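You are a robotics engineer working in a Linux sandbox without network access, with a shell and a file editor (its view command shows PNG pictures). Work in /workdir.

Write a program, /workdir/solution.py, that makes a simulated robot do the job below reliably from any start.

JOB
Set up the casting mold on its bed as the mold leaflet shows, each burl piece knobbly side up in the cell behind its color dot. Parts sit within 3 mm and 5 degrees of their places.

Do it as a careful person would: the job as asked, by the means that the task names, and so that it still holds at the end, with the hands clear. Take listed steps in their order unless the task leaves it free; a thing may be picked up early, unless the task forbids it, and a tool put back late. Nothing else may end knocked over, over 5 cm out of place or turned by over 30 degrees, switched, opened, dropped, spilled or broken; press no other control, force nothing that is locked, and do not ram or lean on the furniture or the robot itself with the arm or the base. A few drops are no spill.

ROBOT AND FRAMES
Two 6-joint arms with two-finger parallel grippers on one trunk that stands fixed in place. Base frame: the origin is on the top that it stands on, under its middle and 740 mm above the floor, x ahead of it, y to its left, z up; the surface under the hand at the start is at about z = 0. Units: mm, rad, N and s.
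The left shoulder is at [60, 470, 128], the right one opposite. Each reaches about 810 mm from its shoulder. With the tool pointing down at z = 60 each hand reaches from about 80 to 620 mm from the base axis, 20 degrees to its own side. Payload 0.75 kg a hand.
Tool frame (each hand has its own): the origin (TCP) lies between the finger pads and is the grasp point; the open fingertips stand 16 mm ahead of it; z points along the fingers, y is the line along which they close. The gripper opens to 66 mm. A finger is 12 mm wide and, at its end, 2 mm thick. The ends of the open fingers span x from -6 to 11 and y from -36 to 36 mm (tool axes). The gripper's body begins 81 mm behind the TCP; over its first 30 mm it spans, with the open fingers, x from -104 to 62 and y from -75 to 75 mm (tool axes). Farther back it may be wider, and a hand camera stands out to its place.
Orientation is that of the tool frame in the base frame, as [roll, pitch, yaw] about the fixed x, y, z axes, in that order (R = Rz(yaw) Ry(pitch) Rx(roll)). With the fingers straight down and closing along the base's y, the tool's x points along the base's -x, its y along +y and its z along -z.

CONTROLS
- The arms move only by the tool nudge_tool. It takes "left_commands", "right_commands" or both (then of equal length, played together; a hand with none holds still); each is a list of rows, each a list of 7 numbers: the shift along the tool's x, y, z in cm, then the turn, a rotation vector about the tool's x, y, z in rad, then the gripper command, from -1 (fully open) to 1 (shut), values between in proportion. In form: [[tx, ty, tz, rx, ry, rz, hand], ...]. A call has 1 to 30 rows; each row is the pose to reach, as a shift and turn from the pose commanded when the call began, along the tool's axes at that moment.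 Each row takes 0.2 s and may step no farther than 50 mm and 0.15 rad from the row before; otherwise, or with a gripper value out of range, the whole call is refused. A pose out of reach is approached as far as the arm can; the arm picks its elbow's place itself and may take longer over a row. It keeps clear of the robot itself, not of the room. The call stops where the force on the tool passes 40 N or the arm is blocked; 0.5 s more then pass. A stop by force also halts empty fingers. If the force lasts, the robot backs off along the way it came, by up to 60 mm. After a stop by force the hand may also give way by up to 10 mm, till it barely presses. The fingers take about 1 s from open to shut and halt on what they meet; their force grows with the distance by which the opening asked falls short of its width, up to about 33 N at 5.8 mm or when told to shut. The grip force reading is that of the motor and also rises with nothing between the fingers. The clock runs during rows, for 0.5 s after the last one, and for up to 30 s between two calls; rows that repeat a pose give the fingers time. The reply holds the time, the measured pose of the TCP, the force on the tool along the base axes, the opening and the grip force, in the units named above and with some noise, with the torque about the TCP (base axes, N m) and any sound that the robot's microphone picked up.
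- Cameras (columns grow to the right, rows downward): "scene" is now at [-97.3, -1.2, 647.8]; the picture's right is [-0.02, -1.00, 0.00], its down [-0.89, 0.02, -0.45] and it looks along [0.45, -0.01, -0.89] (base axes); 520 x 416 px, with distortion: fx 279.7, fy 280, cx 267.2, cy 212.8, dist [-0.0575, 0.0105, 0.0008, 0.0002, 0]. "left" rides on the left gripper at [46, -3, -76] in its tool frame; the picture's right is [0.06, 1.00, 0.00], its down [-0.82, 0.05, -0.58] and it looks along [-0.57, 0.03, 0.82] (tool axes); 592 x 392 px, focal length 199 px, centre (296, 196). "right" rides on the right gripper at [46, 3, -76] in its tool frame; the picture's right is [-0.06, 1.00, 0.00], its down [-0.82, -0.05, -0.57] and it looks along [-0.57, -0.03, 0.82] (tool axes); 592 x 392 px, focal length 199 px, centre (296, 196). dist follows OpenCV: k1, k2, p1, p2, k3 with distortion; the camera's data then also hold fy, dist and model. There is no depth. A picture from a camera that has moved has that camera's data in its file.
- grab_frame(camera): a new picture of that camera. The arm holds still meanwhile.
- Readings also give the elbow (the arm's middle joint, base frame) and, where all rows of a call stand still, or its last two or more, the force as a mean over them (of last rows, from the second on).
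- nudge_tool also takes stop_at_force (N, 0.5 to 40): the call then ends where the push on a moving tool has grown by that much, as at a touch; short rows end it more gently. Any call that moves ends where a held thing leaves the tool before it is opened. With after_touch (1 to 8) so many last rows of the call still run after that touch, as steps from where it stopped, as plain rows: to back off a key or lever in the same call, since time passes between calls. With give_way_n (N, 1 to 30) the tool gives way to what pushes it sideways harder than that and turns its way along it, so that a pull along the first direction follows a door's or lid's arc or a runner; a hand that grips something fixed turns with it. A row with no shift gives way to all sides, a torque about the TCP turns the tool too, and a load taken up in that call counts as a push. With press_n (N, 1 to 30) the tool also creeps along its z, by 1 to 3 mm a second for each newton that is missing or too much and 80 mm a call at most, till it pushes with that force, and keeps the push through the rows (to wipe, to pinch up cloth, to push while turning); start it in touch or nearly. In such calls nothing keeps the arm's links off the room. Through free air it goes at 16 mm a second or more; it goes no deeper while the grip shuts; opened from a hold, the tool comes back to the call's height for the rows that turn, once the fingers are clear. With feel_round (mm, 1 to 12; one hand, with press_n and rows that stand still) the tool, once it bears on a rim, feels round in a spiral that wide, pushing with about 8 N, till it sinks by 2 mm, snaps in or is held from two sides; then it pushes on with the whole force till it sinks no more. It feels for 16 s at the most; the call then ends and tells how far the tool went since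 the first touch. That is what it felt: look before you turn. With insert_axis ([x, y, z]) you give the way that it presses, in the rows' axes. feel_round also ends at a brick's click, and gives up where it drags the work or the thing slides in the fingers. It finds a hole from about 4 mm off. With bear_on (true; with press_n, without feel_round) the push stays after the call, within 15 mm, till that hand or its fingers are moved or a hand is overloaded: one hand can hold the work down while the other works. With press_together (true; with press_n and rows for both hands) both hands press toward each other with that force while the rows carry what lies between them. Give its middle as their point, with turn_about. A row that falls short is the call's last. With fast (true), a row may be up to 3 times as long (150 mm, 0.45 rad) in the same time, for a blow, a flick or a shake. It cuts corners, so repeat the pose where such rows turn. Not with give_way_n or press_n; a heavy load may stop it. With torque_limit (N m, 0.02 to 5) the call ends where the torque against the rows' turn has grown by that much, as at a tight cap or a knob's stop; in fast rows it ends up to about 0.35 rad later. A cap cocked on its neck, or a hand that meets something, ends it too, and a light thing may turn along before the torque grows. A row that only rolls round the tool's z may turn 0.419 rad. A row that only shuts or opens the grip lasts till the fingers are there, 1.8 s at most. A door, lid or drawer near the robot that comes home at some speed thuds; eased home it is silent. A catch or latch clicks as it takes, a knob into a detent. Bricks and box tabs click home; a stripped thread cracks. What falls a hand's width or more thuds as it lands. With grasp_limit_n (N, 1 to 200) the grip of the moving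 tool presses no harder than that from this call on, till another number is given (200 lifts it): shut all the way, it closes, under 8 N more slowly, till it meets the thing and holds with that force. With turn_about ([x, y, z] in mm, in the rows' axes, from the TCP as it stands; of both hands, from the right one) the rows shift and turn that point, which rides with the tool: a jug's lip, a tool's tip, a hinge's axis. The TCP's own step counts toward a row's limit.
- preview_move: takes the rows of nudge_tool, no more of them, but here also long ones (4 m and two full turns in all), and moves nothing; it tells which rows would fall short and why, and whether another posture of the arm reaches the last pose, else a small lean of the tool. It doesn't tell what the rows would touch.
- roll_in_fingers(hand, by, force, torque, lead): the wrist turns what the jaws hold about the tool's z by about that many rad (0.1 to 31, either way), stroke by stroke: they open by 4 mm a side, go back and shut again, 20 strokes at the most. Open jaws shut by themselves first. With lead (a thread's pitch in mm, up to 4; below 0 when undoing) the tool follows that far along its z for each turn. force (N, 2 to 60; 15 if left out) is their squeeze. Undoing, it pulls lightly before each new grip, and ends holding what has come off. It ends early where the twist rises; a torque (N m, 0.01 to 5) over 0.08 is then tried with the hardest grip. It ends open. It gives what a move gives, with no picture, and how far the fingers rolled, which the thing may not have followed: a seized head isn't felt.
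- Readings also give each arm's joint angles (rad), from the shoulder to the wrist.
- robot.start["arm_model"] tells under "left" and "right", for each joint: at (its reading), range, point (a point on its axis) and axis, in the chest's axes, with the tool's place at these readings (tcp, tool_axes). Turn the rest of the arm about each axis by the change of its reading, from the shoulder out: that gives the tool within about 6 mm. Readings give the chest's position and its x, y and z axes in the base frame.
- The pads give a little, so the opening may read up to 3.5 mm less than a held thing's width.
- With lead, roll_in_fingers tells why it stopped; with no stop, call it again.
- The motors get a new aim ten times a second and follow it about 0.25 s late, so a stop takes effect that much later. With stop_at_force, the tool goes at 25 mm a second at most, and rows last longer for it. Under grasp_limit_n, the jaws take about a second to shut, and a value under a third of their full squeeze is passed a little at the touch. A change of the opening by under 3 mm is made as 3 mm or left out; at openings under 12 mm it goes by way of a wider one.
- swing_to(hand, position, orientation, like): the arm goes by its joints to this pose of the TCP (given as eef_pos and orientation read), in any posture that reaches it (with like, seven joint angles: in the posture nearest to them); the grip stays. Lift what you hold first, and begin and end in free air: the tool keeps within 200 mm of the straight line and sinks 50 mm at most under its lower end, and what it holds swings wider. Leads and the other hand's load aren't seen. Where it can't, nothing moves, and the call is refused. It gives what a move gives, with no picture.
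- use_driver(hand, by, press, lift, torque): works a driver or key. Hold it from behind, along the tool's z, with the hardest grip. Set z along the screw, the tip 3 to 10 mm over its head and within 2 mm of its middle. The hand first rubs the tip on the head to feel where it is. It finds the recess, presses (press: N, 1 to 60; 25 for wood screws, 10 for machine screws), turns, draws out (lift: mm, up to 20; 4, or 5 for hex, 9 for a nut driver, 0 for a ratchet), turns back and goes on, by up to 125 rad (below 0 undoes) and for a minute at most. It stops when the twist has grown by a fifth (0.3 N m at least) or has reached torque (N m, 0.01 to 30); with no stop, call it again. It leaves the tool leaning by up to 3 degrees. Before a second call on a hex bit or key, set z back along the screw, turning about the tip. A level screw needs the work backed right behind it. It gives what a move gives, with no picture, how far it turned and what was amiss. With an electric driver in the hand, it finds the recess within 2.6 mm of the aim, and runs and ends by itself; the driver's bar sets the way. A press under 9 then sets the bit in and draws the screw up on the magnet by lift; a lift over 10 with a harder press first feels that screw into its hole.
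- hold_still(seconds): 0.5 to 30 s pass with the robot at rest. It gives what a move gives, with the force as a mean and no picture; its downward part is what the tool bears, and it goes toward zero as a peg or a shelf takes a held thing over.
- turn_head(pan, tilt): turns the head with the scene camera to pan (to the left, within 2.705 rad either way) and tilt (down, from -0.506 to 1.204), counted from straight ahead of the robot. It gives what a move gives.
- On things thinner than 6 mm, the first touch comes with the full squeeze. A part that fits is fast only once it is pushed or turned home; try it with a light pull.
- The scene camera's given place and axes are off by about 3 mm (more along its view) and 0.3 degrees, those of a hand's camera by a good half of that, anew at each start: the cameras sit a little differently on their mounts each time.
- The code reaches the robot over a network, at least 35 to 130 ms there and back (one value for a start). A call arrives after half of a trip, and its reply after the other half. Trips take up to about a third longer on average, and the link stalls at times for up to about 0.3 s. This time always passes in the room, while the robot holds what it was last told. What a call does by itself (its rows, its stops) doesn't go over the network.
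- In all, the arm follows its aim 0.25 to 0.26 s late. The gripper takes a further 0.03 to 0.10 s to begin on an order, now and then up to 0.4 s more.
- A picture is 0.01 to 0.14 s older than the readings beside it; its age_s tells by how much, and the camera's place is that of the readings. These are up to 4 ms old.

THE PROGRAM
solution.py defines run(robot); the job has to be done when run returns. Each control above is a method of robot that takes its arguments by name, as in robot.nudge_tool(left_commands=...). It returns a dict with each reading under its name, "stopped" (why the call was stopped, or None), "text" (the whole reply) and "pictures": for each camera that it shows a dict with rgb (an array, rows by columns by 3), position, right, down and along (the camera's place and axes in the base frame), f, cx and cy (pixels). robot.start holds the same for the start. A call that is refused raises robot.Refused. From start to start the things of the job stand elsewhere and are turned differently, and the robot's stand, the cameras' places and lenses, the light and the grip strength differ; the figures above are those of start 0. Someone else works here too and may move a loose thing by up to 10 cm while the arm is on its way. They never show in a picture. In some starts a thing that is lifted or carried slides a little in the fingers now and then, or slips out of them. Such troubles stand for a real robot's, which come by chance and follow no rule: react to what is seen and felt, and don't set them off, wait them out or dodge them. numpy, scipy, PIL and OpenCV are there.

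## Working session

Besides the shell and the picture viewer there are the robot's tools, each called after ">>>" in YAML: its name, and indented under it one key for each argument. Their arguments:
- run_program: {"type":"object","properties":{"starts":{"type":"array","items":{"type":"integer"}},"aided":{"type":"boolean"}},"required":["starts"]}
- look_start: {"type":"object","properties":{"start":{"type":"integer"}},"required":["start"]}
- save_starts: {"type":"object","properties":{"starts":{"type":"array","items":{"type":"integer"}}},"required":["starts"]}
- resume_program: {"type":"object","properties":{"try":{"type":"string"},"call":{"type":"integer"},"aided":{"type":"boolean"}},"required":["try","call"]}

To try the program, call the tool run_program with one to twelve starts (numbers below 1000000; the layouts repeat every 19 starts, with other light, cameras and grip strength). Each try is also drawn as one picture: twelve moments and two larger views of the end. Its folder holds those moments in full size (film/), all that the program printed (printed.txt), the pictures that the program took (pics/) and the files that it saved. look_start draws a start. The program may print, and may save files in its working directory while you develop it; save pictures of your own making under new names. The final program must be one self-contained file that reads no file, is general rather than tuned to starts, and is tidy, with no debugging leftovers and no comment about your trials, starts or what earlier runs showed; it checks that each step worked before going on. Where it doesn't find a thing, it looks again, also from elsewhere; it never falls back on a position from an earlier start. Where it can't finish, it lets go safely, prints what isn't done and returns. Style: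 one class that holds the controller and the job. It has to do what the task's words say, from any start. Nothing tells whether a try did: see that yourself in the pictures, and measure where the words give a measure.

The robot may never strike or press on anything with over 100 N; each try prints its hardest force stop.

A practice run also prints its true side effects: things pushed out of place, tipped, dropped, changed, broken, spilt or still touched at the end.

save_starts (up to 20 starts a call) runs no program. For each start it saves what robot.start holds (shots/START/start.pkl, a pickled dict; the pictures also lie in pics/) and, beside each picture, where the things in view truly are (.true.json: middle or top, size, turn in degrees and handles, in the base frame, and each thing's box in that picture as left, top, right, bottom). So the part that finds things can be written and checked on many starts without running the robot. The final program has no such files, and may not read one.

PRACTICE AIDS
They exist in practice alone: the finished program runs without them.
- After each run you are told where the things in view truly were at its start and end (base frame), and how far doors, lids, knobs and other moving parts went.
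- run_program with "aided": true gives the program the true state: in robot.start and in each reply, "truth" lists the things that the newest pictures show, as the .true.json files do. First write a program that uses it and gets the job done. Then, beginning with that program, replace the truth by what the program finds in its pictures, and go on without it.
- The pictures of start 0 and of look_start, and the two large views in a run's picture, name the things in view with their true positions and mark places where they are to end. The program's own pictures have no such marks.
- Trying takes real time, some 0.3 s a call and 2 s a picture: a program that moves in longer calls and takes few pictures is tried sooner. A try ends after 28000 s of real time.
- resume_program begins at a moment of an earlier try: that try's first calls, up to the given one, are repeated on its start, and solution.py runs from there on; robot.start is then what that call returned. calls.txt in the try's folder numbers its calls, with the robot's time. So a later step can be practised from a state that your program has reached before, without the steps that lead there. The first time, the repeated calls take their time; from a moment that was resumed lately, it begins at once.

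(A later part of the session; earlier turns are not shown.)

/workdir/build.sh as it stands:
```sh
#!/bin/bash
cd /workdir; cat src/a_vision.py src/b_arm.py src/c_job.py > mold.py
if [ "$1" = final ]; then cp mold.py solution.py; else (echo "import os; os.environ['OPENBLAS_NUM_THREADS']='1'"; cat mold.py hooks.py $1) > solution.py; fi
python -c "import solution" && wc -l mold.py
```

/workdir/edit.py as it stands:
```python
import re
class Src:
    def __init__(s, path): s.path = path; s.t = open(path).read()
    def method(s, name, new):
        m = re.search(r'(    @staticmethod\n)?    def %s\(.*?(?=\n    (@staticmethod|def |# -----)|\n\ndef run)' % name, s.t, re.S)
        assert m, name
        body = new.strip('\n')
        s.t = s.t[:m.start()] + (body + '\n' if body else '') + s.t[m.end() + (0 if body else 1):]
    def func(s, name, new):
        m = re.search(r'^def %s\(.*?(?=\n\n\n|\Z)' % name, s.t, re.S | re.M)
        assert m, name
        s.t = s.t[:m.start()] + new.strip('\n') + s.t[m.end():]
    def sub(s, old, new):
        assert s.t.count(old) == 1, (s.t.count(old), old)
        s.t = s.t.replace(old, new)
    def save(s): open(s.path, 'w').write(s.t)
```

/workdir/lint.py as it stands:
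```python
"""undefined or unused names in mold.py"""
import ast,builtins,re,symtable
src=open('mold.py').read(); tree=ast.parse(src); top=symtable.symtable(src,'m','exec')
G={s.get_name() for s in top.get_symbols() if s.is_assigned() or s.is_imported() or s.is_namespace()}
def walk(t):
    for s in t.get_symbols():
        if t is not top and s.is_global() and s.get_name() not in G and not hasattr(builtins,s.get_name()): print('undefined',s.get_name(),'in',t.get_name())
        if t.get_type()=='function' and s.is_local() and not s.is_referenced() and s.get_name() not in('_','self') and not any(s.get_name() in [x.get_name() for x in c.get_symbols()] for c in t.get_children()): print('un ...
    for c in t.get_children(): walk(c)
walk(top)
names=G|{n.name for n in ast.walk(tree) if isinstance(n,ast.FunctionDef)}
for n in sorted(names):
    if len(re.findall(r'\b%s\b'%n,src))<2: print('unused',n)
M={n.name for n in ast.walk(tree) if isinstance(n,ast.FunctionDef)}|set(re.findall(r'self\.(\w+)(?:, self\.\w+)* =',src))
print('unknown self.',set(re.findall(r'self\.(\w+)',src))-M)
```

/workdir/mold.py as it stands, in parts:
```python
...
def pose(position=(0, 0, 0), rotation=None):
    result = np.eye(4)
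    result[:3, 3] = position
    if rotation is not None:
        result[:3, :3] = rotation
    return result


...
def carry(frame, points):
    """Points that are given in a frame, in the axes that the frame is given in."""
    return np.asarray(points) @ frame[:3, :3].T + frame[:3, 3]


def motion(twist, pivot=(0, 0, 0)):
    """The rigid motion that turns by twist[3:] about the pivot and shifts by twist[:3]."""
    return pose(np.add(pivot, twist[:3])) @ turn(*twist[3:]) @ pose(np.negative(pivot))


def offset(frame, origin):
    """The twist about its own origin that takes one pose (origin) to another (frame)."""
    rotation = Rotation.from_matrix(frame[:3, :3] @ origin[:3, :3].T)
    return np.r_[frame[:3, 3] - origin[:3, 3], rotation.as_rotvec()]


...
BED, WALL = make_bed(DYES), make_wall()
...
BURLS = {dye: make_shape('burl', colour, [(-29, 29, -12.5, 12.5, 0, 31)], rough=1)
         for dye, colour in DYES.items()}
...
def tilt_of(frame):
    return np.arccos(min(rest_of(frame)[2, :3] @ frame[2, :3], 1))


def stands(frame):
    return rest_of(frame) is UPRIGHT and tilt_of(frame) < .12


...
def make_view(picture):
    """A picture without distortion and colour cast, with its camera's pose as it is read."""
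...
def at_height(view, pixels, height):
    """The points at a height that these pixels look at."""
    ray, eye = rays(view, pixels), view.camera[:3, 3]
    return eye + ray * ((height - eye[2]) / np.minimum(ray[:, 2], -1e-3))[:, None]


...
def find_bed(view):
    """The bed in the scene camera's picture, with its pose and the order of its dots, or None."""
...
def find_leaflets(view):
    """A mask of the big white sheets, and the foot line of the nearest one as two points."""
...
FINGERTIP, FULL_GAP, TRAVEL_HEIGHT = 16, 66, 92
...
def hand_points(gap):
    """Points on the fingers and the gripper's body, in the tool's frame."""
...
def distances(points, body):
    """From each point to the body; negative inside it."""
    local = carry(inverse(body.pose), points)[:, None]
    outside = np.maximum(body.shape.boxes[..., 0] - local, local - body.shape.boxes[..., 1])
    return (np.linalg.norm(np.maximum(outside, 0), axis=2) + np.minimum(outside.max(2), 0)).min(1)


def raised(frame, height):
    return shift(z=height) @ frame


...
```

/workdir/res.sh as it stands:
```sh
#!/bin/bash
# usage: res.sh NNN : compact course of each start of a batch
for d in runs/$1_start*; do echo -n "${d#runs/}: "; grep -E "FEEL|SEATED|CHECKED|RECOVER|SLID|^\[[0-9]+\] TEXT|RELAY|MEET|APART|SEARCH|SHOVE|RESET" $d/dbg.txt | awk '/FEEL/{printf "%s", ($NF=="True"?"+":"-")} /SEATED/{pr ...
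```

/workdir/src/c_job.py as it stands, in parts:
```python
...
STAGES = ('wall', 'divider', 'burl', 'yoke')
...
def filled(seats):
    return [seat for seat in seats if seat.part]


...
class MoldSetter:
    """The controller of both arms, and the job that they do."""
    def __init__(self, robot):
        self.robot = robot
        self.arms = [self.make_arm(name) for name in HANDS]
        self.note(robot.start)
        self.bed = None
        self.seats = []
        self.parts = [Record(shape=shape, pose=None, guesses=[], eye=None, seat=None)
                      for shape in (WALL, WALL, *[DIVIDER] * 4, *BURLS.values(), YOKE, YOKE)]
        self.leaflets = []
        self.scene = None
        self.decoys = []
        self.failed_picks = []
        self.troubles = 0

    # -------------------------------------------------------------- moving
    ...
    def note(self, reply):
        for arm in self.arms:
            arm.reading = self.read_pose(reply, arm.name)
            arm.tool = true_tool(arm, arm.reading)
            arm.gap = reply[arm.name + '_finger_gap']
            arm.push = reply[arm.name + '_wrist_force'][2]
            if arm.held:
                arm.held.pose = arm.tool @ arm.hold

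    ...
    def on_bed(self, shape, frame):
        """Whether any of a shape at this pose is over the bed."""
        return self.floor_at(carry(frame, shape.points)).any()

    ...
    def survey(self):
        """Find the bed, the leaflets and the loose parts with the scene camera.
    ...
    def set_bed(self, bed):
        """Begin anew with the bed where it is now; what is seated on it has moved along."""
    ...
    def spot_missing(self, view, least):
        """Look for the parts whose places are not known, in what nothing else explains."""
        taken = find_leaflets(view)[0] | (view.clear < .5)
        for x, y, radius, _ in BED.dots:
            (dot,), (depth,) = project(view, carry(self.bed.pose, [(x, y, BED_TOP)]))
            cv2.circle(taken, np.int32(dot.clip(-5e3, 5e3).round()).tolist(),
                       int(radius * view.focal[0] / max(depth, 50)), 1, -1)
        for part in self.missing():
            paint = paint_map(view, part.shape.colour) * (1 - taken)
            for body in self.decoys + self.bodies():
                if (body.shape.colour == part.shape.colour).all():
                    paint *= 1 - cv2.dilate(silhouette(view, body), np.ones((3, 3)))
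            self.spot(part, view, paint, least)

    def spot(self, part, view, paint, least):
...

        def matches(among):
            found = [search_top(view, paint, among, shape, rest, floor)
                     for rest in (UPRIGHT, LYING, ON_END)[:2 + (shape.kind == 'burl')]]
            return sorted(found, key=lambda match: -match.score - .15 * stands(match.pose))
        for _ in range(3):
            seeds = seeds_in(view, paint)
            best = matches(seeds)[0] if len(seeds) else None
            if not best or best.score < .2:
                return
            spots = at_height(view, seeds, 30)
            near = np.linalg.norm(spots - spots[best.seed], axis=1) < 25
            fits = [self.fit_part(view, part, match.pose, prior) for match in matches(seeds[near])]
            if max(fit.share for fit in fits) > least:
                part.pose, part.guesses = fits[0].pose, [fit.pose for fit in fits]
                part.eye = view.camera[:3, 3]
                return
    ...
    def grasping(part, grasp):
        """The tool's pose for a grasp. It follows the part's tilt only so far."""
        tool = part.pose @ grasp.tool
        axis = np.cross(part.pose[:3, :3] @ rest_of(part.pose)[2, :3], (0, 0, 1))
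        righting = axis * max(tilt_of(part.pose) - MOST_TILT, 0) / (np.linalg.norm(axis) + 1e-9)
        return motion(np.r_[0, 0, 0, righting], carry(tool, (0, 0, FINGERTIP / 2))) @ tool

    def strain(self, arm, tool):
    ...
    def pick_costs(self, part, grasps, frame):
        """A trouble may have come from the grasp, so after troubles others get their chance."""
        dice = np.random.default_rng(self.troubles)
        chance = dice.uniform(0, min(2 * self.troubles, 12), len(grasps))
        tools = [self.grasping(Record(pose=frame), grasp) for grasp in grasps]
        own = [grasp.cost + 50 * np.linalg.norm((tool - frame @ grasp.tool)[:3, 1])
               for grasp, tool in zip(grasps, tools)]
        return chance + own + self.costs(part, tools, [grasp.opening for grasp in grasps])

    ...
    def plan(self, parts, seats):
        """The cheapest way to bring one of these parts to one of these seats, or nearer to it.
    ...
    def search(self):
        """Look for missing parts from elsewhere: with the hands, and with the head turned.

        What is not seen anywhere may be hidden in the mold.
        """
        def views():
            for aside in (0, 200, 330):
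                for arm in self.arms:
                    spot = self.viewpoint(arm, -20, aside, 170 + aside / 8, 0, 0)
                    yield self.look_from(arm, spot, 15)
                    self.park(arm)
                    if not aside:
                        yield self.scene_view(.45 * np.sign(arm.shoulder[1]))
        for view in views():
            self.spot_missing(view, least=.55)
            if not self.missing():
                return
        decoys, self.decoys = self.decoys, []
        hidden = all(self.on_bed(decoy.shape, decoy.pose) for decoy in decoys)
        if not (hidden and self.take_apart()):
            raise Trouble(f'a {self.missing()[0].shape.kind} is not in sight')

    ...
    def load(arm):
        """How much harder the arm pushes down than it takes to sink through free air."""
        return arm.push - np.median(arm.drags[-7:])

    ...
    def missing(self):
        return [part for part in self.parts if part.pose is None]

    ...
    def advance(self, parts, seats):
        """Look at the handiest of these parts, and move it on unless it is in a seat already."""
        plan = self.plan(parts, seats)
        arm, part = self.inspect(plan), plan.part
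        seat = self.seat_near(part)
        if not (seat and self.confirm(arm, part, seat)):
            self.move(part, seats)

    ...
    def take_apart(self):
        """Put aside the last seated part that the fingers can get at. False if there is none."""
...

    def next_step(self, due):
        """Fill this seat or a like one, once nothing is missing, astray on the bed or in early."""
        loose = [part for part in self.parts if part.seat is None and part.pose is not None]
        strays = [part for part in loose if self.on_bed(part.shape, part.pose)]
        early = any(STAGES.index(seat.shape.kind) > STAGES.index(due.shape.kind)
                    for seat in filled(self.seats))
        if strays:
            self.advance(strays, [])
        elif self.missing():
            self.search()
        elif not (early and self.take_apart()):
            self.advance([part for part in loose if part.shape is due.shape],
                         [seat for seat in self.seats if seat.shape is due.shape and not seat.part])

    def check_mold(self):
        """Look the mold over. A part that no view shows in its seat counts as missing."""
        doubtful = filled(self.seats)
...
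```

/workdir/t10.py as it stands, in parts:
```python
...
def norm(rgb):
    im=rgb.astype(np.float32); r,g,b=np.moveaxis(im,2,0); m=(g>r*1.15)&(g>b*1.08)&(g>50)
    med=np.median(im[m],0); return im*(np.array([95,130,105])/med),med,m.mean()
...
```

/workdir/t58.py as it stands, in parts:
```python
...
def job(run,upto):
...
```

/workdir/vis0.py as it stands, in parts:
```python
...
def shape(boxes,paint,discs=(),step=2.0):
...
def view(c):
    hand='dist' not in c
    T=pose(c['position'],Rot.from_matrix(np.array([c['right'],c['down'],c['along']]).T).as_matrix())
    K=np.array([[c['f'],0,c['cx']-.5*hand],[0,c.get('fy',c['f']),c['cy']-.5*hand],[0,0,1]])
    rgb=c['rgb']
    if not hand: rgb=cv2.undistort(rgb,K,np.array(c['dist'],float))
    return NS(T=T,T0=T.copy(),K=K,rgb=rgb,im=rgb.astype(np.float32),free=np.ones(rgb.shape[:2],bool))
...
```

```bash
cd /workdir; for d in runs/0{10,11,12,13,14,15,16,17,18,19,20,23,24,30,44}_start*; do n=$(grep -c -i "trouble" $d/printed.txt 2>/dev/null); echo "$d $n $(grep -i trouble $d/printed.txt 2>/dev/null | cut -c1-90 | sort | uniq -c | sort -rn | head -3 | tr '\n' '|' | sed 's/  */ /g')"; done | head -60; cat hooks.py | head -120
```

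```text
runs/010_start1 3  2 Trouble: no steady view of the divider| 1 Trouble: the divider is not seen in the fingers|
runs/010_start4 3  1 Trouble: the near wall does not go in| 1 Trouble: the far wall does not go in| 1 Trouble: no way to bring the wall to its place|
runs/011_start0 0 
runs/012_start4 3  2 Trouble: the wall is not where it was seen| 1 Trouble: the near wall does not go in|
runs/013_start4 3  3 Trouble: the far wall does not go in|
runs/014_start4 2  2 Trouble: the divider 4 does not go in|
runs/015_start4 2  1 Trouble: the fingers missed the divider| 1 Trouble: the blue burl piece is not in its seat|
runs/016_start1 4  2 Trouble: the near wall is not in its seat| 2 Trouble: the far wall does not go in|
runs/016_start2 4  2 Trouble: the divider 3 does not go in| 1 Trouble: the divider 3 is not in its seat| 1 Trouble: the divider 2 is not in its seat|
runs/016_start3 4  2 Trouble: the divider 4 does not go in| 1 Trouble: the divider 4 is not in its seat| 1 Trouble: the divider 1 is not in its seat|
runs/016_start4 4  4 Trouble: the divider 3 is not in its seat|
runs/016_start5 4  2 Trouble: the divider 1 is not in its seat| 2 Trouble: no way to bring the burl to its place|
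runs/016_start6 4  2 Trouble: the divider 3 does not go in| 1 Trouble: the divider 3 is not in its seat| 1 Trouble: the divider 2 is not in its seat|
runs/017_start1 4  2 Trouble: no yoke is in sight| 1 Trouble: the left yoke is not in its seat| 1 Trouble: the left yoke does not go in|
runs/017_start4 0 
runs/017_start5 0 
runs/017_start7 0 
runs/018_start10 0 
runs/018_start11 0 
runs/018_start8 0 
runs/018_start9 2  1 Trouble: the left arm stopped: stopped in row 7 (left hand): the held thing left the tool;| 1 Trouble: the left arm stopped: stopped in row 5 (left hand): the held thing left the tool;|
runs/019_start8 0 
runs/020_start0 0 
runs/020_start12 4  3 Trouble: no yoke is in sight| 1 Trouble: the right yoke is not in its seat|
runs/020_start13 4  2 Trouble: the left yoke does not go in| 1 Trouble: the divider 2 does not go in| 1 Trouble: the divider 1 does not go in|
runs/020_start14 4  1 Trouble: the left yoke is not in its seat| 1 Trouble: the left yoke does not go in| 1 Trouble: the burl is not as it was seen|
runs/020_start15 1  1 Trouble: the right arm does not get to its goal|
runs/020_start16 0 
runs/023_start17 1  1 Trouble: the burl is not as it was seen|
runs/023_start18 0 
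runs/023_start2 1  1 Trouble: the burl is not as it was seen|
runs/023_start3 16  14 Trouble: there is no way to move the divider| 1 Trouble: the wall is not as it was seen| 1 Trouble: the divider 1 is not in its seat|
runs/024_start19 0 
runs/024_start22 0 
runs/024_start25 1  1 Trouble: the right arm stopped: stopped in row 9 (right hand): the held thing left the too|
runs/024_start28 0 
runs/024_start32 1  1 Trouble: there is no way to move the yoke|
runs/024_start33 1  1 Trouble: the left arm stopped: stopped in row 4 (left hand): the held thing left the tool;|
runs/030_start40 0 
runs/030_start41 0 
runs/044_start1 0 
runs/044_start11 1  1 Trouble: the right yoke is not in its seat|
runs/044_start4 0 
runs/044_start7 0 


# ================================================================== DEV HOOKS
import sys as _sys, pickle as _pk, time as _tm, os as _os, traceback as _tb
np.set_printoptions(precision=2, suppress=True, linewidth=200)
_DEG = np.array([1, 1, 1, 57.3, 57.3, 57.3])
_f = None
def _log(*a):
    global _f
    if _f is None: _f = open('dbg.txt', 'w')
    print(*a, file=_f, flush=True)
class _Rec:
    def __init__(s, robot):
        s._r = robot; s.start = robot.start; s.Refused = robot.Refused; s.log = []; s.n = 0; s.truth = None; s.t = 0
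    def __getattr__(s, name):
        def call(**kw):
            s.n += 1
            r = getattr(s._r, name)(**kw); s.log.append((name, kw, r)); s.truth = r.get('truth', s.truth); s.t = r.get('time', s.t)
            if r.get('stopped') or 'sound' in r.get('text', '').lower() or 'short' in r.get('text', '').lower(): _log(f'[{s.n}] TEXT', r['text'][:330].replace('\n', ' | '))
            return r
        return call
def _overlay(view, bodies, name):
    im = cv2.resize(view.image[..., ::-1].clip(0, 255).astype(np.uint8), None, fx=2, fy=2, interpolation=cv2.INTER_CUBIC)
    for b in bodies:
        for u in visible_edges(view, [b], bodies).pixels:
            cv2.circle(im, tuple(((u + .5) * 32 - 8).astype(int)), 12, (0, 0, 255) if b.shape is not YOKE else (255, 255, 0), -1, cv2.LINE_AA, 4)
    cv2.drawContours(im, [c * 2 for c in cv2.findContours(np.uint8(view.clear < .5), cv2.RETR_LIST, cv2.CHAIN_APPROX_NONE)[0]], -1, (0, 160, 160), 1)
    _os.makedirs('dbg', exist_ok=True); cv2.imwrite(f'dbg/{name}.jpg', im, [cv2.IMWRITE_JPEG_QUALITY, 88])
_align = align
_last = []
def align(*a, **k):
    f = _align(*a, **k); _last.append(f); return f
class _Dev(MoldSetter):
    def p(s, *a): _log(f'[{s.robot.n} {s.robot.t:.0f}s]', *a)
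    def survey(s, *a, **k):
        r = super().survey(*a, **k); _overlay(s.scene, s.bodies(), f'{s.robot.n:04d}_scene')
        s.p('survey', s.bed.pose[:2, 3], [(q.shape.kind, None if q.pose is None else (carry(q.pose, q.shape.middle).round().astype(int).tolist(), round(q.pose[2, 2]))) for q in s.parts if q.seat is None]); return r
    def look(s, arm, *a, **k):
        s.view = None
        try: return super().look(arm, *a, **k)
        finally: _overlay(s.view, s.bodies(), f'{s.robot.n:04d}_{arm.name}')
    def calibrate(s, arm, view):
        s.view = view; ok = super().calibrate(arm, view); f = _last[-1]
        s.p('  cal', arm.name, bool(ok), f'{f.matched:.0f}/{f.expected}', f.twist * _DEG); return ok
    def measure_held(s, arm, view):
        h = arm.hold; n = len(_last)
        try: return super().measure_held(arm, view)
        finally: _overlay(view, s.bodies(), f'{s.robot.n:04d}_{arm.name}'); ch = offset(arm.hold, h) * _DEG; s.p('  held' if np.abs(ch).max() < 2 else '  SLID', arm.held.shape.kind, [f'{f.matched:.0f}/{f.expected}' for f in _last[n:]], 'change', ch[::2].round(1), s.true_err(arm.held))
    def identify(s, view, part, *a, **k):
        h = part.pose; n = len(_last); ok = super().identify(view, part, *a, **k)
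        s.p('  ident', part.shape.kind, ok, len(_last) - n, [f'{f.matched:.0f}/{f.expected}' for f in sorted(_last[n:], key=lambda f: f.expected / 2 - f.matched)[:3]], offset(part.pose, h) * _DEG, 'z %.1f up' % part.pose[2, 3], part.pose[:3, 2] * 57.3)
        _overlay(view, s.bodies(), f'{s.robot.n:04d}_id'); return ok
    def plan(s, *a, **k):
        t = _tm.process_time(); q = super().plan(*a, **k)
        s.p('plan', q.part.shape.kind, q.part.pose[:2, 3].round(), q.arm.name, q.seat.name if q.seat else 'FALLEN' if q.goal is None else q.goal[:2, 3], 'cost %.0f' % q.cost, 'lean %.0f' % np.degrees(np.arcsin(-q.grasp.tool[2, 0])), 'w', q.grasp.width, '%.1fs' % (_tm.process_time() - t)); return q
    def creep(s, arm, *tw, **k):
        twist = np.sum(tw, 0)
        try: super().creep(arm, *tw, **k)
        finally:
            e = offset(inverse(s.ref) @ arm.held.pose, np.eye(4)) * _DEG if arm.held and getattr(s, 'ref', None) is not None else offset(arm.tool, s.tgoal) * _DEG
            s.p('    creep', *('%.1f' % v for v in twist * _DEG), '->', *('%.1f' % v for v in e), 'load %.1f' % s.load(arm))
    def descend(s, arm, hold, goal, *a, **k):
        s.tgoal = goal @ inverse(hold); s.p('   descend', a, k); return super().descend(arm, hold, goal, *a, **k)
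    def feel_in(s, arm, seat, nominal, *a):
        s.ref = s.aim(seat, nominal); r = super().feel_in(arm, seat, nominal, *a); s.p('FEEL', seat.name, a, r); return r
    def stand_down(s, arm, spot, *a): s.p('RELAY', spot[:2, 3]); s.ref = spot; super().stand_down(arm, spot, *a)
    def let_go(s, arm, *a): s.tgoal = arm.tool; super().let_go(arm, *a)
    def withdraw(s, *a): s.p('withdraw'); super().withdraw(*a)
    def take(s, *a):
        g = super().take(*a); s.ref = None; return g
    def _unused(s, *a):
        super().take(*a); s.ref = None
    def tap_along(s, arm, *a):
        e = lambda: ' '.join('%.1f' % v for v in offset(inverse(s.ref) @ arm.held.pose, np.eye(4)) * _DEG)
        n = s.robot.n; e0 = e(); super().tap_along(arm, *a); s.p('  TAP', s.robot.n - n, 'calls', e0, '=>', e())
    def true_err(s, part):
        if not s.robot.truth or part is None: return ''
        mid = carry(part.pose, part.shape.middle)
        c = [t for t in s.robot.truth if part.shape.kind in t['name'] and 'holder' not in t['name'] and 'centre' in t]
        if not c: return ''
        t = min(c, key=lambda t: np.linalg.norm(np.array(t['centre']) - mid))
        return 'truth-est %s tilt %s (%.0f)' % ((np.array(t['centre']) - mid).round(1), t.get('tilt'), np.degrees(np.arccos(min(part.pose[2, 2], 1))))
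    def aim(s, seat, nominal):
        s.ref = super().aim(seat, nominal); return s.ref
    def work(s):
        s.ref = None
        try: return super().work()
        except Exception as t: s.p("RECOVER", t, "" if isinstance(t, Trouble) else _tb.format_exc()); raise
    def splay(s, view):
        r = super().splay(view); s.p('  SPLAY %.1f' % r, [f'{f.matched:.0f}/{f.expected}' for f in _last[-4:]]); return r
    def meeting(s, giver, taker):
        t = _tm.process_time(); f, g = super().meeting(giver, taker); s.p('MEET', giver.name, f[:3, 3].round(), 'grasp', g.tool[:3, 3].round(), g.width, '%.1fs' % (_tm.process_time() - t)); s.ref = None; s.meet = 2; return f, g
    def fit_part(s, view, part, *a, **k):
        f = super().fit_part(view, part, *a, **k)
        if getattr(s, 'meet', 0):
            s.meet -= 1; s.p('  taker sees', f'{f.matched:.0f}/{f.expected}', f.twist * _DEG); _overlay(view, [Record(shape=part.shape, pose=f.pose)], f'{s.robot.n:04d}_meet')
        return f
    def grip(s, arm, part, frame, grasp):
        try: super().grip(arm, part, frame, grasp)
        finally: s.p('  grip', arm.name, arm.gap, 'of', grasp.width, (offset(arm.tool, frame @ grasp.tool) * _DEG).round(1))
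    def is_seated(s, view, part, seat, *a, **k):
        ok = super().is_seated(view, part, seat, *a, **k)
        s.p('CHECKED' if part.seat else 'SEATED', seat.name, ok, [f'{f.matched:.0f}/{f.expected}' for f in _last[-2:]], '' if part.shape.kind != 'burl' else '%.2f' % hue_share(view, part, s.bodies()), min((offset(inverse(g) @ part.pose, np.eye(4)) * _DEG for g in alike(part.shape, seat.pose)), key=np.linalg.norm))
        _overlay(view, s.bodies(), f'{s.robot.n:04d}_seat'); return ok
def run(robot):
    cv2.setNumThreads(1); r = _Rec(robot); job = _Dev(r)
    try: job.run()
    finally:
        _pk.dump((r.start, r.log), open('log.pkl', 'wb')); print('cpu %.0f calls %d' % (_tm.process_time(), r.n))
_shove = MoldSetter.shove
def _dev_shove(s, part):
    s.p('SHOVE', part.shape.kind, middle_of(part).round()); s.ref = None; r = _shove(s, part); s.p('SHOVED', r); return r
_Dev.shove = _dev_shove
_askew = MoldSetter.is_askew
def _dev_askew(s, view, part, seat):
    r = _askew(s, view, part, seat)
    if part.shape.kind in ('wall', 'yoke'): s.p('  ASKEW', seat.name, r, ['%.2f' % f.share for f in _last[-3:]])
    return r
_Dev.is_askew = _dev_askew
_apart = MoldSetter.take_apart
```

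```bash
cd /workdir; cat t58.py; cat t47.py; cat t40.py; ./res.sh 045 | cut -c1-260 | head -70
```

```text
"""t58.py RUN N : replay with the run's own harness up to call N; pickles the job state"""
import pickle, importlib.util, sys, os
def job(run,upto):
    start, log = pickle.load(open(f'/workdir/runs/{run}/log.pkl', 'rb'))
    spec = importlib.util.spec_from_file_location('old', f'/workdir/runs/{run}/solution.py'); m = importlib.util.module_from_spec(spec); spec.loader.exec_module(m)
    class End(BaseException): pass
    class Fake:
        class Refused(Exception): pass
        def __init__(s): s.start = start; s.n = 0
        def __getattr__(s, name):
            def call(**kw):
                if s.n >= upto or log[s.n][0] != name: raise End
                s.n += 1; return log[s.n - 1][2]
            return call
    m._log = m._overlay = lambda *a, **k: None
    J=[]; init=m._Dev.__init__
    def f(s,r): init(s,r); J.append(s)
    m._Dev.__init__=f
    cwd=os.getcwd(); os.chdir('/workdir/tmp')
    try: m.run(Fake())
    except End: pass
    os.chdir(cwd)
    return m,J[0]
"""first survey of earlier runs: old against new code"""
import sys, glob, pickle, numpy as np, cv2
sys.path.insert(0,'tmp'); import old_mold as O, mold as N
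cv2.setNumThreads(1)
for f in sorted(glob.glob('runs/0[12]*_start*/log.pkl'))[int(sys.argv[1])::2]:
    if int(f[5:8])<17 or int(f[5:8]) in (26,27,28): continue
    start, log = pickle.load(open(f,'rb'))
    pic=[r for n,kw,r in log if n=='grab_frame' and kw['camera']=='scene'][0]
    out=[]
    for M in (O,N):
        class R:
            def turn_head(s,**k): pass
            def grab_frame(s,**k): return pic
        r=R(); r.start=start; j=M.MoldSetter(r); j.park=lambda a:None; j.survey(); out.append([p.pose for p in j.parts])
    d=[None if a is None or b is None else np.abs(a-b).max().round(1) for a,b in zip(*out)]
    print(f[5:-8], 'ok' if all(x is not None and x<3 for x in d) else d, end=' | ', flush=True)
"""plan feasibility: each layout as surveyed, then with one part moved at random"""
import sys, pickle, glob, os, numpy as np, cv2, mold as M, t27
from mold import *
def scenes():
    if os.path.exists('tmp/scenes.pkl'): return pickle.load(open('tmp/scenes.pkl','rb'))
    S={}
    for d in sorted(glob.glob('runs/0[12]*_start*'),reverse=True):
        k=int(d.split('start')[1])%19
        if k in S or not os.path.exists(d+'/log.pkl') or d[5:8]=='021': continue
        st,log=pickle.load(open(d+'/log.pkl','rb'))
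        S[k]=({a:b for a,b in st.items() if a!='pictures'},[r for n,kw,r in log if n=='grab_frame' and kw['camera']=='scene'][0]['pictures']['scene'])
    pickle.dump(S,open('tmp/scenes.pkl','wb')); return S
def make(st,pic):
    r=t27.R(pic); r.start=st; j=MoldSetter(r)
    for a in j.arms: a.parked=True
    j.survey(); return j
def course(j,rng=None):
    out=[]; moved=set()
    for _ in range(30):
        empty=[s for s in j.seats if s.part is None]
        if not empty: break
        seats=[s for s in empty if s.shape is empty[0].shape]; shape=seats[0].shape
        plan=j.plan(j.loose(shape),seats); part=plan.part
        if rng is not None and id(part) not in moved and shape is not DIVIDER:
            moved.add(id(part)); others=[b for b in j.bodies() if b is not part]
            for _ in range(200):
                a=rng.uniform(0,2*PI); p=shift(*rng.uniform(50,100)*np.array([np.cos(a),np.sin(a)]))@part.pose@turn(z=rng.uniform(-.5,.5))
                pts=carry(p,shape.points[::3])
                if min(distances(pts,b).min() for b in others)>15 and j.room(pts)>15 and p[0,3]>60 and abs(p[1,3])<440: part.pose=p; break
            plan=j.plan([part],seats)
        if not np.isfinite(plan.cost):
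            out.append('NOWAY-%s(%d,%d room %d)'%(shape.kind,*part.pose[:2,3],j.room(carry(part.pose,shape.corners)))); plan.seat=seats[0]; plan.goal=seats[0].pose
        else: out.append('%s%s%.0f'%(shape.kind[0],'' if plan.seat else '>',plan.cost))
        part.pose=plan.goal
        if plan.seat: plan.seat.part,part.seat=part,plan.seat
    return out
if __name__=='__main__':
    S=scenes(); N=int(sys.argv[2])
    for k in sorted(S)[int(sys.argv[1])::2]:
        j=make(*S[k]); P=[p.pose for p in j.parts]; print(k,*course(j),flush=True)
        for n in range(N):
            for p,q in zip(j.parts,P): p.pose,p.seat=q,None
            for s in j.seats: s.part=None
            bad=[x for x in course(j,np.random.default_rng(100*k+n)) if 'NOWAY' in x]
            if bad: print('   moved',*bad,flush=True)
045_start13: R[60] +nw +fw R[227] search +d4 R[376] search +d3 R[495] ~+d2 R[596] 
045_start2: R[58] apart shove R[66] search +nw R[183] search R[225] search R[267] search R[303] apart R[351] 
045_start6: R[60] +nw R[146] 
```

```bash
cd /workdir; cp -r src keep/src_045; cat > e70.py <<'EOF'
from edit import Src
s=Src('src/c_job.py')
s.sub('''        """The tool's pose for a grasp. It follows the part's tilt only so far."""''','''        """The tool's pose for a grasp, clear of the table and following a tilt only so far."""''')
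s.sub('''        return motion(np.r_[0, 0, 0, righting], carry(tool, (0, 0, FINGERTIP / 2))) @ tool
''','''        tool = motion(np.r_[0, 0, 0, righting], carry(tool, (0, 0, FINGERTIP / 2))) @ tool
        return raised(tool, max(.5 - carry(tool, hand_points(grasp.opening))[:, 2].min(), 0))
''')
s.sub('''        own = [grasp.cost + 50 * np.linalg.norm((tool - frame @ grasp.tool)[:3, 1])
               for grasp, tool in zip(grasps, tools)]''','''        own = [grasp.cost + np.linalg.norm((tool - frame @ grasp.tool)[:3], axis=0) @ (0, 50, 0, 5)
               for grasp, tool in zip(grasps, tools)]''')
s.save()
EOF
python e70.py && ./build.sh && cat > t59.py <<'EOF'
import t58,numpy as np, mold as N, time
m,j=t58.job('045_start2',66)
d=j.decoys[0]; print('tilt',m.tilt_of(d.pose))
j.__class__=N.MoldSetter
sh={id(m.WALL):N.WALL,id(m.DIVIDER):N.DIVIDER,id(m.YOKE):N.YOKE,**{id(m.BURLS[k]):N.BURLS[k] for k in N.BURLS}}
for p in j.parts: p.shape=sh[id(p.shape)]
part=j.parts[0] if j.parts[0].pose is None else j.parts[1]
part.pose=d.pose
t=time.time(); q=j.plan([part],[]); print(q.cost,q.arm.name,q.grasp.width,q.grasp.shared,time.time()-t)
tool=j.grasping(part,q.grasp); print(N.offset(tool,part.pose@q.grasp.tool).round(2), N.carry(tool,[(0,y,16) for y in (-q.grasp.opening/2,q.grasp.opening/2)]))
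EOF
python t59.py; grep -n "survey\|RECOVER\|plan " runs/045_start2/dbg.txt | cut -c1-330 | head -20
```

```text
1894 mold.py
Trouble: TEST DROP
Trouble: there is no way to move the wall
cpu 18 calls 67
tilt 0.3101656922431469
35.24565832014728 left 46.0 False 0.06937623023986816
[ 0.07 -0.04  1.93  0.01  0.01  0.  ] [[197.13  83.36  20.6 ]
 [143.68 116.8    1.1 ]]
1:[4 8s] survey [308.9   52.01] [('wall', ([142, 123, 23], 1)), ('wall', ([144, 267, 23], 1)), ('divider', ([249, -148, 24], 1)), ('divider', ([223, -278, 24], 1)), ('divider', ([240, -191, 24], 1)), ('divider', ([231, -235, 24], 1)), ('burl', ([451, -196, 15], 1)), ('burl', ([348, -210, 15], 1)), ('burl', ([346, -140, 15], 1)),
12:[35 53s] plan wall [142. 123.] left near wall cost 6 lean 0 w 12.0 0.2s
15:[38 56s] plan wall [142. 123.] left near wall cost 6 lean 0 w 12.0 0.2s
30:[58 85s] RECOVER TEST DROP 
31:[63 94s] survey [308.9   52.01] [('wall', ([144, 267, 23], 1)), ('wall', ([173, 102, 6], 0)), ('divider', ([249, -148, 24], 1)), ('divider', ([240, -191, 24], 1)), ('divider', ([223, -278, 24], 1)), ('divider', ([231, -235, 24], 1)), ('burl', ([451, -196, 15], 1)), ('burl', ([348, -210, 15], 1)), ('burl', ([346, -139, 15], 1)
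32:[63 94s] plan wall [154. 115.] left FALLEN cost 14 lean -0 w 46.0 0.0s
35:[66 106s] plan wall [151. 112.] left FALLEN cost inf lean 0 w 46.0 0.1s
40:[66 106s] RECOVER there is no way to move the wall 
41:[70 117s] survey [308.9   52.01] [('wall', ([143, 267, 23], 1)), ('wall', ([251, -195, 23], 1)), ('divider', ([249, -148, 24], 1)), ('divider', ([223, -278, 24], 1)), ('divider', ([231, -235, 24], 1)), ('divider', None), ('burl', ([451, -196, 15], 1)), ('burl', ([347, -210, 15], 1)), ('burl', ([346, -139, 15], 1)), ('yoke', (
50:[97 169s] plan wall [143. 267.] left near wall cost 11 lean 0 w 12.0 0.2s
53:[102 177s] plan wall [143. 267.] left near wall cost 11 lean 0 w 12.0 0.2s
119:[174 299s] plan wall [ 251. -195.] right far wall cost 21 lean 30 w 12.0 0.1s
124:[183 317s] RECOVER the wall is not where it was seen 
125:[188 331s] survey [308.9   52.01] [('wall', ([233, -281, 23], 1)), ('divider', ([249, -148, 24], 1)), ('divider', ([232, -235, 24], 1)), ('divider', None), ('divider', None), ('burl', ([451, -196, 15], 1)), ('burl', ([348, -210, 15], 1)), ('burl', ([346, -139, 15], 1)), ('yoke', ([517, 361, 20], 1)), ('yoke', ([312, 279, 20]
136:[218 391s] plan wall [ 233. -281.] right far wall cost 21 lean 30 w 12.0 0.1s
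141:[225 404s] RECOVER the wall is not where it was seen 
142:[230 418s] survey [308.9   52.01] [('wall', ([241, -238, 23], 1)), ('divider', ([249, -148, 24], 1)), ('divider', None), ('divider', None), ('divider', None), ('burl', ([451, -196, 15], 1)), ('burl', ([348, -210, 15], 1)), ('burl', ([346, -139, 15], 1)), ('yoke', ([517, 361, 20], 1)), ('yoke', ([312, 279, 20], 1))]
153:[260 486s] plan wall [ 241. -238.] right far wall cost 16 lean 30 w 12.0 0.1s
158:[267 498s] RECOVER the wall is not where it was seen 
159:[272 512s] survey [308.9   52.01] [('wall', None), ('divider', ([249, -148, 24], 1)), ('divider', None), ('divider', None), ('divider', None), ('burl', ([451, -196, 15], 1)), ('burl', ([348, -210, 15], 1)), ('burl', ([346, -139, 15], 1)), ('yoke', ([517, 361, 20], 1)), ('yoke', ([312, 279, 20], 1))]
```

```bash
cd /workdir; git status 2>/dev/null | head -2; diff -r src keep/src_045 | head -30; cat > t60.py <<'EOF'
"""scores of the finds in all surveys of earlier runs"""
import sys, glob, pickle, numpy as np, cv2, mold as N
cv2.setNumThreads(1)
def scores(start,pic,decoy=None):
    class R:
        def turn_head(s,**k): pass
        def grab_frame(s,**k): return pic
    r=R(); r.start=start; j=N.MoldSetter(r); j.park=lambda a:None
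    out=[]; st=N.search_top; last=[]
    def spy(view,paint,seeds,shape,rest,fl):
        b=st(view,paint,seeds,shape,rest,fl); last.append(b.score); return b
    N.search_top=spy; sp=j.spot; fp=j.fit_part; sh=[]
    def fit(*a,**k):
        f=fp(*a,**k); sh.append(f.share); return f
    j.fit_part=fit
    def spot(part,*a):
        last.clear(); sh.clear(); sp(part,*a)
        if part.pose is not None and part.shape.kind in('wall','divider'): out.append('%s%s %.2f/%.2f'%(part.shape.kind[0],'' if N.stands(part.pose) else '_',max(last[-2:]),max(sh[-2:])))
    j.spot=spot
    if decoy is not None: j.decoys=[N.Record(shape=N.WALL,pose=decoy)]
    j.survey(); N.search_top=st
    return out,j
if __name__=='__main__':
    import t58
    m,j=t58.job('045_start2',66); d=j.decoys[0].pose
    start, log = pickle.load(open('runs/045_start2/log.pkl','rb'))
    pics=[r for n,kw,r in log if n=='grab_frame' and kw['camera']=='scene']
    print(scores(start,pics[1])[0]); print(scores(start,pics[2],d)[0])
    for f in sorted(glob.glob('runs/0[234]*_start*/log.pkl')):
        if int(f[5:8]) not in (20,22,24,25,30,44): continue
        start, log = pickle.load(open(f,'rb'))
        pics=[r for n,kw,r in log if n=='grab_frame' and kw['camera']=='scene']
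        for pic in pics[:2 if int(f[5:8]) in (22,25) else 1]: print(f[5:-8],*scores(start,pic)[0],flush=True)
EOF
timeout 550 python t60.py
```

```text
diff -r src/c_job.py keep/src_045/c_job.py
497c497
<         """The tool's pose for a grasp, clear of the table and following a tilt only so far."""
---
>         """The tool's pose for a grasp. It follows the part's tilt only so far."""
501,502c501
<         tool = motion(np.r_[0, 0, 0, righting], carry(tool, (0, 0, FINGERTIP / 2))) @ tool
<         return raised(tool, max(.5 - carry(tool, hand_points(grasp.opening))[:, 2].min(), 0))
---
>         return motion(np.r_[0, 0, 0, righting], carry(tool, (0, 0, FINGERTIP / 2))) @ tool
559c558
<         own = [grasp.cost + np.linalg.norm((tool - frame @ grasp.tool)[:3], axis=0) @ (0, 50, 0, 5)
---
>         own = [grasp.cost + 50 * np.linalg.norm((tool - frame @ grasp.tool)[:3, 1])
Trouble: TEST DROP
Trouble: there is no way to move the wall
cpu 19 calls 67
['w 0.88/0.85', 'w_ 0.96/0.92', 'd 0.85/0.96', 'd 0.81/0.89', 'd 0.81/0.91', 'd 0.62/0.94']
['w 0.88/0.84', 'w 0.25/0.34', 'd 0.84/0.97', 'd 0.81/0.90', 'd 0.62/0.93']
020_start0 w 0.87/0.62 w 0.78/0.75 d 0.74/0.94 d 0.73/0.94 d 0.69/0.97 d 0.68/0.98
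020_start12 w 0.95/0.72 w 0.66/0.95 d 0.78/0.94 d 0.78/0.97 d 0.76/0.96 d 0.71/0.98
020_start13 w 0.75/0.95 w 0.63/0.78 d 0.82/0.89 d 0.81/0.91 d 0.77/0.90 d 0.75/0.92
020_start14 w 0.84/0.93 w 0.67/0.85 d 0.77/0.94 d 0.77/0.93 d 0.72/0.95 d 0.71/0.95
020_start15 w 0.90/0.97 w 0.78/0.96 d 0.84/0.98 d 0.79/0.93 d 0.78/0.94 d 0.73/0.91
020_start16 w 0.79/0.87 w 0.74/0.80 d 0.81/0.99 d 0.70/0.82 d 0.68/0.97 d 0.67/0.97
022_start10 w 0.63/0.94 w 0.60/0.68 d 0.78/0.83 d 0.77/0.97 d 0.77/0.96 d 0.76/0.93
022_start10 w_ 0.95/0.89 w 0.65/0.94 d 0.80/0.86 d 0.79/0.98 d 0.79/0.93 d 0.78/0.97
022_start8 w 0.77/0.94 w 0.59/0.81 d 0.75/0.97 d 0.74/0.89 d 0.73/0.88 d 0.70/0.89
022_start8 w_ 0.92/0.92 w 0.62/0.81 d 0.78/0.90 d 0.78/0.96 d 0.76/0.88 d 0.74/0.89
024_start19 w 0.78/0.71 w 0.66/0.79 d 0.66/0.94 d 0.66/0.92 d 0.65/0.95 d 0.62/0.97
024_start22 w 0.65/0.88 w 0.52/0.80 d 0.62/0.94 d 0.58/0.96 d 0.57/0.95 d 0.56/0.96
024_start25 w 0.88/0.76 w 0.65/0.79 d 0.78/0.95 d 0.77/0.95 d 0.77/0.96 d 0.74/0.97
024_start28 w 0.94/0.95 w 0.87/0.68 d 0.84/0.88 d 0.80/0.95 d 0.79/0.93 d 0.77/0.92
024_start32 w 0.74/0.94 w 0.64/0.81 d 0.77/0.90 d 0.72/0.93 d 0.71/0.92 d 0.71/0.94
024_start33 w 0.82/0.96 w 0.65/0.86 d 0.77/0.96 d 0.76/0.97 d 0.72/0.97 d 0.71/0.98
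025_start16 w 0.78/0.80 w 0.76/0.87 d 0.78/0.99 d 0.71/0.85 d 0.69/0.98 d 0.66/0.95
025_start16 w 0.74/0.87 w_ 0.87/0.88 d 0.80/0.99 d 0.72/0.98 d 0.70/0.86 d 0.68/0.95
025_start32 w 0.74/0.94 w 0.64/0.81 d 0.77/0.90 d 0.72/0.93 d 0.71/0.92 d 0.71/0.94
025_start32 w_ 0.89/0.92 w 0.66/0.82 d 0.80/0.90 d 0.75/0.93 d 0.74/0.93 d 0.73/0.94
025_start5 w 0.64/0.92 w 0.56/0.80 d 0.81/0.83 d 0.77/0.85 d 0.75/0.82 d 0.74/0.98
025_start5 w_ 0.79/0.87 w 0.56/0.80 d 0.82/0.83 d 0.78/0.86 d 0.77/0.83 d 0.76/0.98
025_start9 w 0.92/0.97 w 0.88/0.61 d 0.86/0.89 d 0.82/0.87 d 0.80/0.92 d 0.78/0.95
025_start9 w 0.95/0.95 w 0.88/0.63 d 0.87/0.88 d 0.83/0.89 d 0.80/0.92 d 0.77/0.94
044_start1 w 0.62/0.74 w 0.71/0.95 d 0.83/0.95 d 0.82/0.90 d 0.81/0.93 d 0.80/0.91
044_start11 w 0.88/0.76 w 0.84/0.81 d 0.72/0.95 d 0.71/0.93 d 0.69/0.92 d 0.68/0.96
044_start4 w 0.79/0.76 w 0.64/0.78 d 0.90/0.97 d 0.89/0.83 d 0.87/0.82 d 0.86/0.85
044_start7 w 0.77/0.94 w 0.65/0.96 d 0.85/0.89 d 0.82/0.86 d 0.78/0.81 d 0.77/0.95
```

```bash
cd /workdir; cat > t61.py <<'EOF'
import glob,pickle,t60,sys
for f in sorted(glob.glob('runs/03[78]_start*/log.pkl')):
    start, log = pickle.load(open(f,'rb'))
    pics=[r for n,kw,r in log if n=='grab_frame' and kw['camera']=='scene']
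    for pic in pics[1:2]: print(f[5:-8],*t60.scores(start,pic)[0][:2],flush=True)
EOF
timeout 550 python t61.py
```

```text
Traceback (most recent call last):
  File "/workdir/t61.py", line 5, in <module>
    for pic in pics[1:2]: print(f[5:-8],*t60.scores(start,pic)[0][:2],flush=True)
                                         ~~~~~~~~~~^^^^^^^^^^^
  File "/workdir/t60.py", line 21, in scores
    j.survey(); N.search_top=st
    ~~~~~~~~^^
  File "/workdir/mold.py", line 895, in survey
    raise Trouble('the bed is not in sight')
mold.Trouble: the bed is not in sight
```

```bash
cd /workdir; python - <<'EOF'
s=open('t60.py').read()
s=s.replace("def scores(start,pic,decoy=None):","def scores(start,pic,decoy=None,bed=None):").replace("    j.survey(); N.search_top=st","    if bed: j.set_bed(bed)\n    j.survey(); N.search_top=st")
open('t60.py','w').write(s)
s=open('t61.py').read()
s=s.replace("*t60.scores(start,pic)[0][:2]","*t60.scores(start,pic,bed=t60.N.find_bed(t60.N.make_view(pics[0]['pictures']['scene'])))[0][:2]")
open('t61.py','w').write(s)
EOF
timeout 550 python t61.py
```

```text
037_start11 w_ 0.86/0.78 w 0.64/0.73
037_start13 w 0.76/0.91 w 0.71/0.65
037_start2 w_ 0.89/0.90 w 0.69/0.69
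037_start3 w_ 0.89/0.96 w 0.65/0.72
037_start6 w_ 0.79/0.80 w 0.62/0.59
037_start7 w 0.61/0.94 w 0.66/0.79
038_start0 w_ 0.93/0.76 w 0.75/0.67
038_start14 w 0.85/0.85 w 0.44/0.66
038_start5 w_ 0.75/0.82 w 0.58/0.80
038_start8 w_ 0.78/0.85 w 0.66/0.83
038_start9 w 0.63/0.91 w 0.62/0.67
```

```bash
cd /workdir; cat > e71.py <<'EOF'
from edit import Src
s=Src('src/c_job.py')
s.sub("if not best or best.score < .2:","if not best or best.score < (.33 if shape is WALL else .2):")
s.sub('''        self.troubles = 0
''','''        self.spilt = False  # whether a missing part may have fallen into the mold
        self.troubles = 0
''')
s.sub('''        taken = find_leaflets(view)[0] | (view.clear < .5)
''','''        pixels = np.indices(view.clear.shape)[::-1].reshape(2, -1).T
        beyond = self.leaflet_room(at_height(view, pixels, 0)).reshape(view.clear.shape) < 4
        taken = find_leaflets(view)[0] | beyond | (view.clear < .5)
''')
s.method('room','''    def leaflet_room(self, points):
        """For each point, how far it is before or beside the leaflets, which lean back."""
        least = np.full(len(points), np.inf)
        for first, last in self.leaflets:
            length = np.linalg.norm(last - first)
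            along = (last - first) / length
            ahead = np.array([-along[1], along[0]]) * np.sign(-along[1])
            before = .33 * points[:, 2] - (points[:, :2] - first) @ ahead
            beside = np.abs((points[:, :2] - (first + last) / 2) @ along) - length / 2
            least = np.minimum(least, np.maximum(before, beside))
        return least

    def room(self, points):
        """How near these points come to the camera's pole, the arms' feet and the leaflets."""
        least = np.minimum(np.hypot(points[:, 0], points[:, 1]) - 35, self.leaflet_room(points))
        for arm in self.arms:
            apart = np.linalg.norm((points - arm.shoulder)[:, :2], axis=1)
            least = np.minimum(least, apart - np.maximum(105 - points[:, 2] / 4, 70))
        return least.min()
''')
s.sub('''        hidden = all(self.on_bed(decoy.shape, decoy.pose) for decoy in decoys)
        if not (hidden and self.take_apart()):
''','''        suspected = self.spilt
        self.spilt = all(self.on_bed(decoy.shape, decoy.pose) for decoy in decoys)
        if not (suspected and self.spilt and self.take_apart()):
''')
s.method('next_step','''    def next_step(self, due):
        """Fill this seat or a like one, once no part is lost or astray on the bed, or in early."""
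        loose = [part for part in self.parts if part.seat is None and part.pose is not None]
        strays = [part for part in loose if self.on_bed(part.shape, part.pose)]
        wanted = [part for part in loose if part.shape is due.shape]
        early = any(STAGES.index(seat.shape.kind) > STAGES.index(due.shape.kind)
                    for seat in filled(self.seats))
        self.spilt &= bool(self.missing())
        if strays:
            self.advance(strays, [])
        elif self.spilt or not wanted:
            self.search()
        elif not (early and self.take_apart()):
            self.advance(wanted, [seat for seat in self.seats
                                  if seat.shape is due.shape and not seat.part])
''')
s.sub('''        for arm in self.arms:
            if arm.held and arm.gap < arm.width - 4:
                arm.held.pose = arm.held = None
''','''        for arm in self.arms:
            self.spilt |= bool(self.bed and distances(arm.tool[None, :3, 3] * (1, 1, 0),
                                                      self.bed) < 50)
            if arm.held and arm.gap < arm.width - 4:
                arm.held.pose = arm.held = None
''')
s.save()
EOF
python e71.py && ./build.sh && python lint.py | grep -i "undefined\|unused"; awk 'length>100' mold.py; sed -n '/def free_hands/,/def work/p' src/c_job.py
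```

```text
1907 mold.py
unused local .0 in genexpr
unused local .0 in genexpr
unused local .0 in genexpr
unused local .0 in genexpr
unused local dots in find_bed
unused local shown in find_bed
unused local middles in find_leaflets
unused local gap in hand_points
unused local width in hand_points
unused local thickness in hand_points
unused local start in play
unused local .0 in genexpr
unused local direct in cross
unused local .0 in genexpr
unused local .0 in genexpr
unused local .0 in genexpr
unused local prior in spot
unused local among in matches
unused local .0 in genexpr
unused local seat in make_seats
unused local top in make_seats
unused local notch in make_seats
unused local .0 in genexpr
unused local sightline in suppositions
unused local lifts in suppositions
unused local sigmas in identify
unused local part in crowding
unused local arm in costs
unused local frame in pick_costs
unused local frame in put_costs
unused local entries in seat_costs
unused local .0 in genexpr
unused local .0 in genexpr
unused local .0 in genexpr
unused local .0 in genexpr
unused local .0 in genexpr
unused local .0 in genexpr
unused local length in shove
unused local tips in shove
unused local facing in shove
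unused local .0 in genexpr
unused local .0 in genexpr
unused local .0 in genexpr
unused local pitch in is_askew
unused local .0 in genexpr
unused local .0 in genexpr
unused local .0 in genexpr
unused local view in check_mold
unused local .0 in genexpr
unused __init__
    def free_hands(self):
        """Draw empty hands away from whatever they are at, and set down what is still held."""
        for arm in self.arms:
            self.spilt |= bool(self.bed and distances(arm.tool[None, :3, 3] * (1, 1, 0),
                                                      self.bed) < 50)
            if arm.held and arm.gap < arm.width - 4:
                arm.held.pose = arm.held = None
            if not arm.held and not arm.parked:
                self.back_off(arm, min(max(arm.gap + 4, 20), FULL_GAP))
        for arm in self.arms:
            if arm.held:
                self.withdraw(arm, GROOVE_FLOOR + WALL_HEIGHT)
                self.put_aside(arm)

    def work(self):
```

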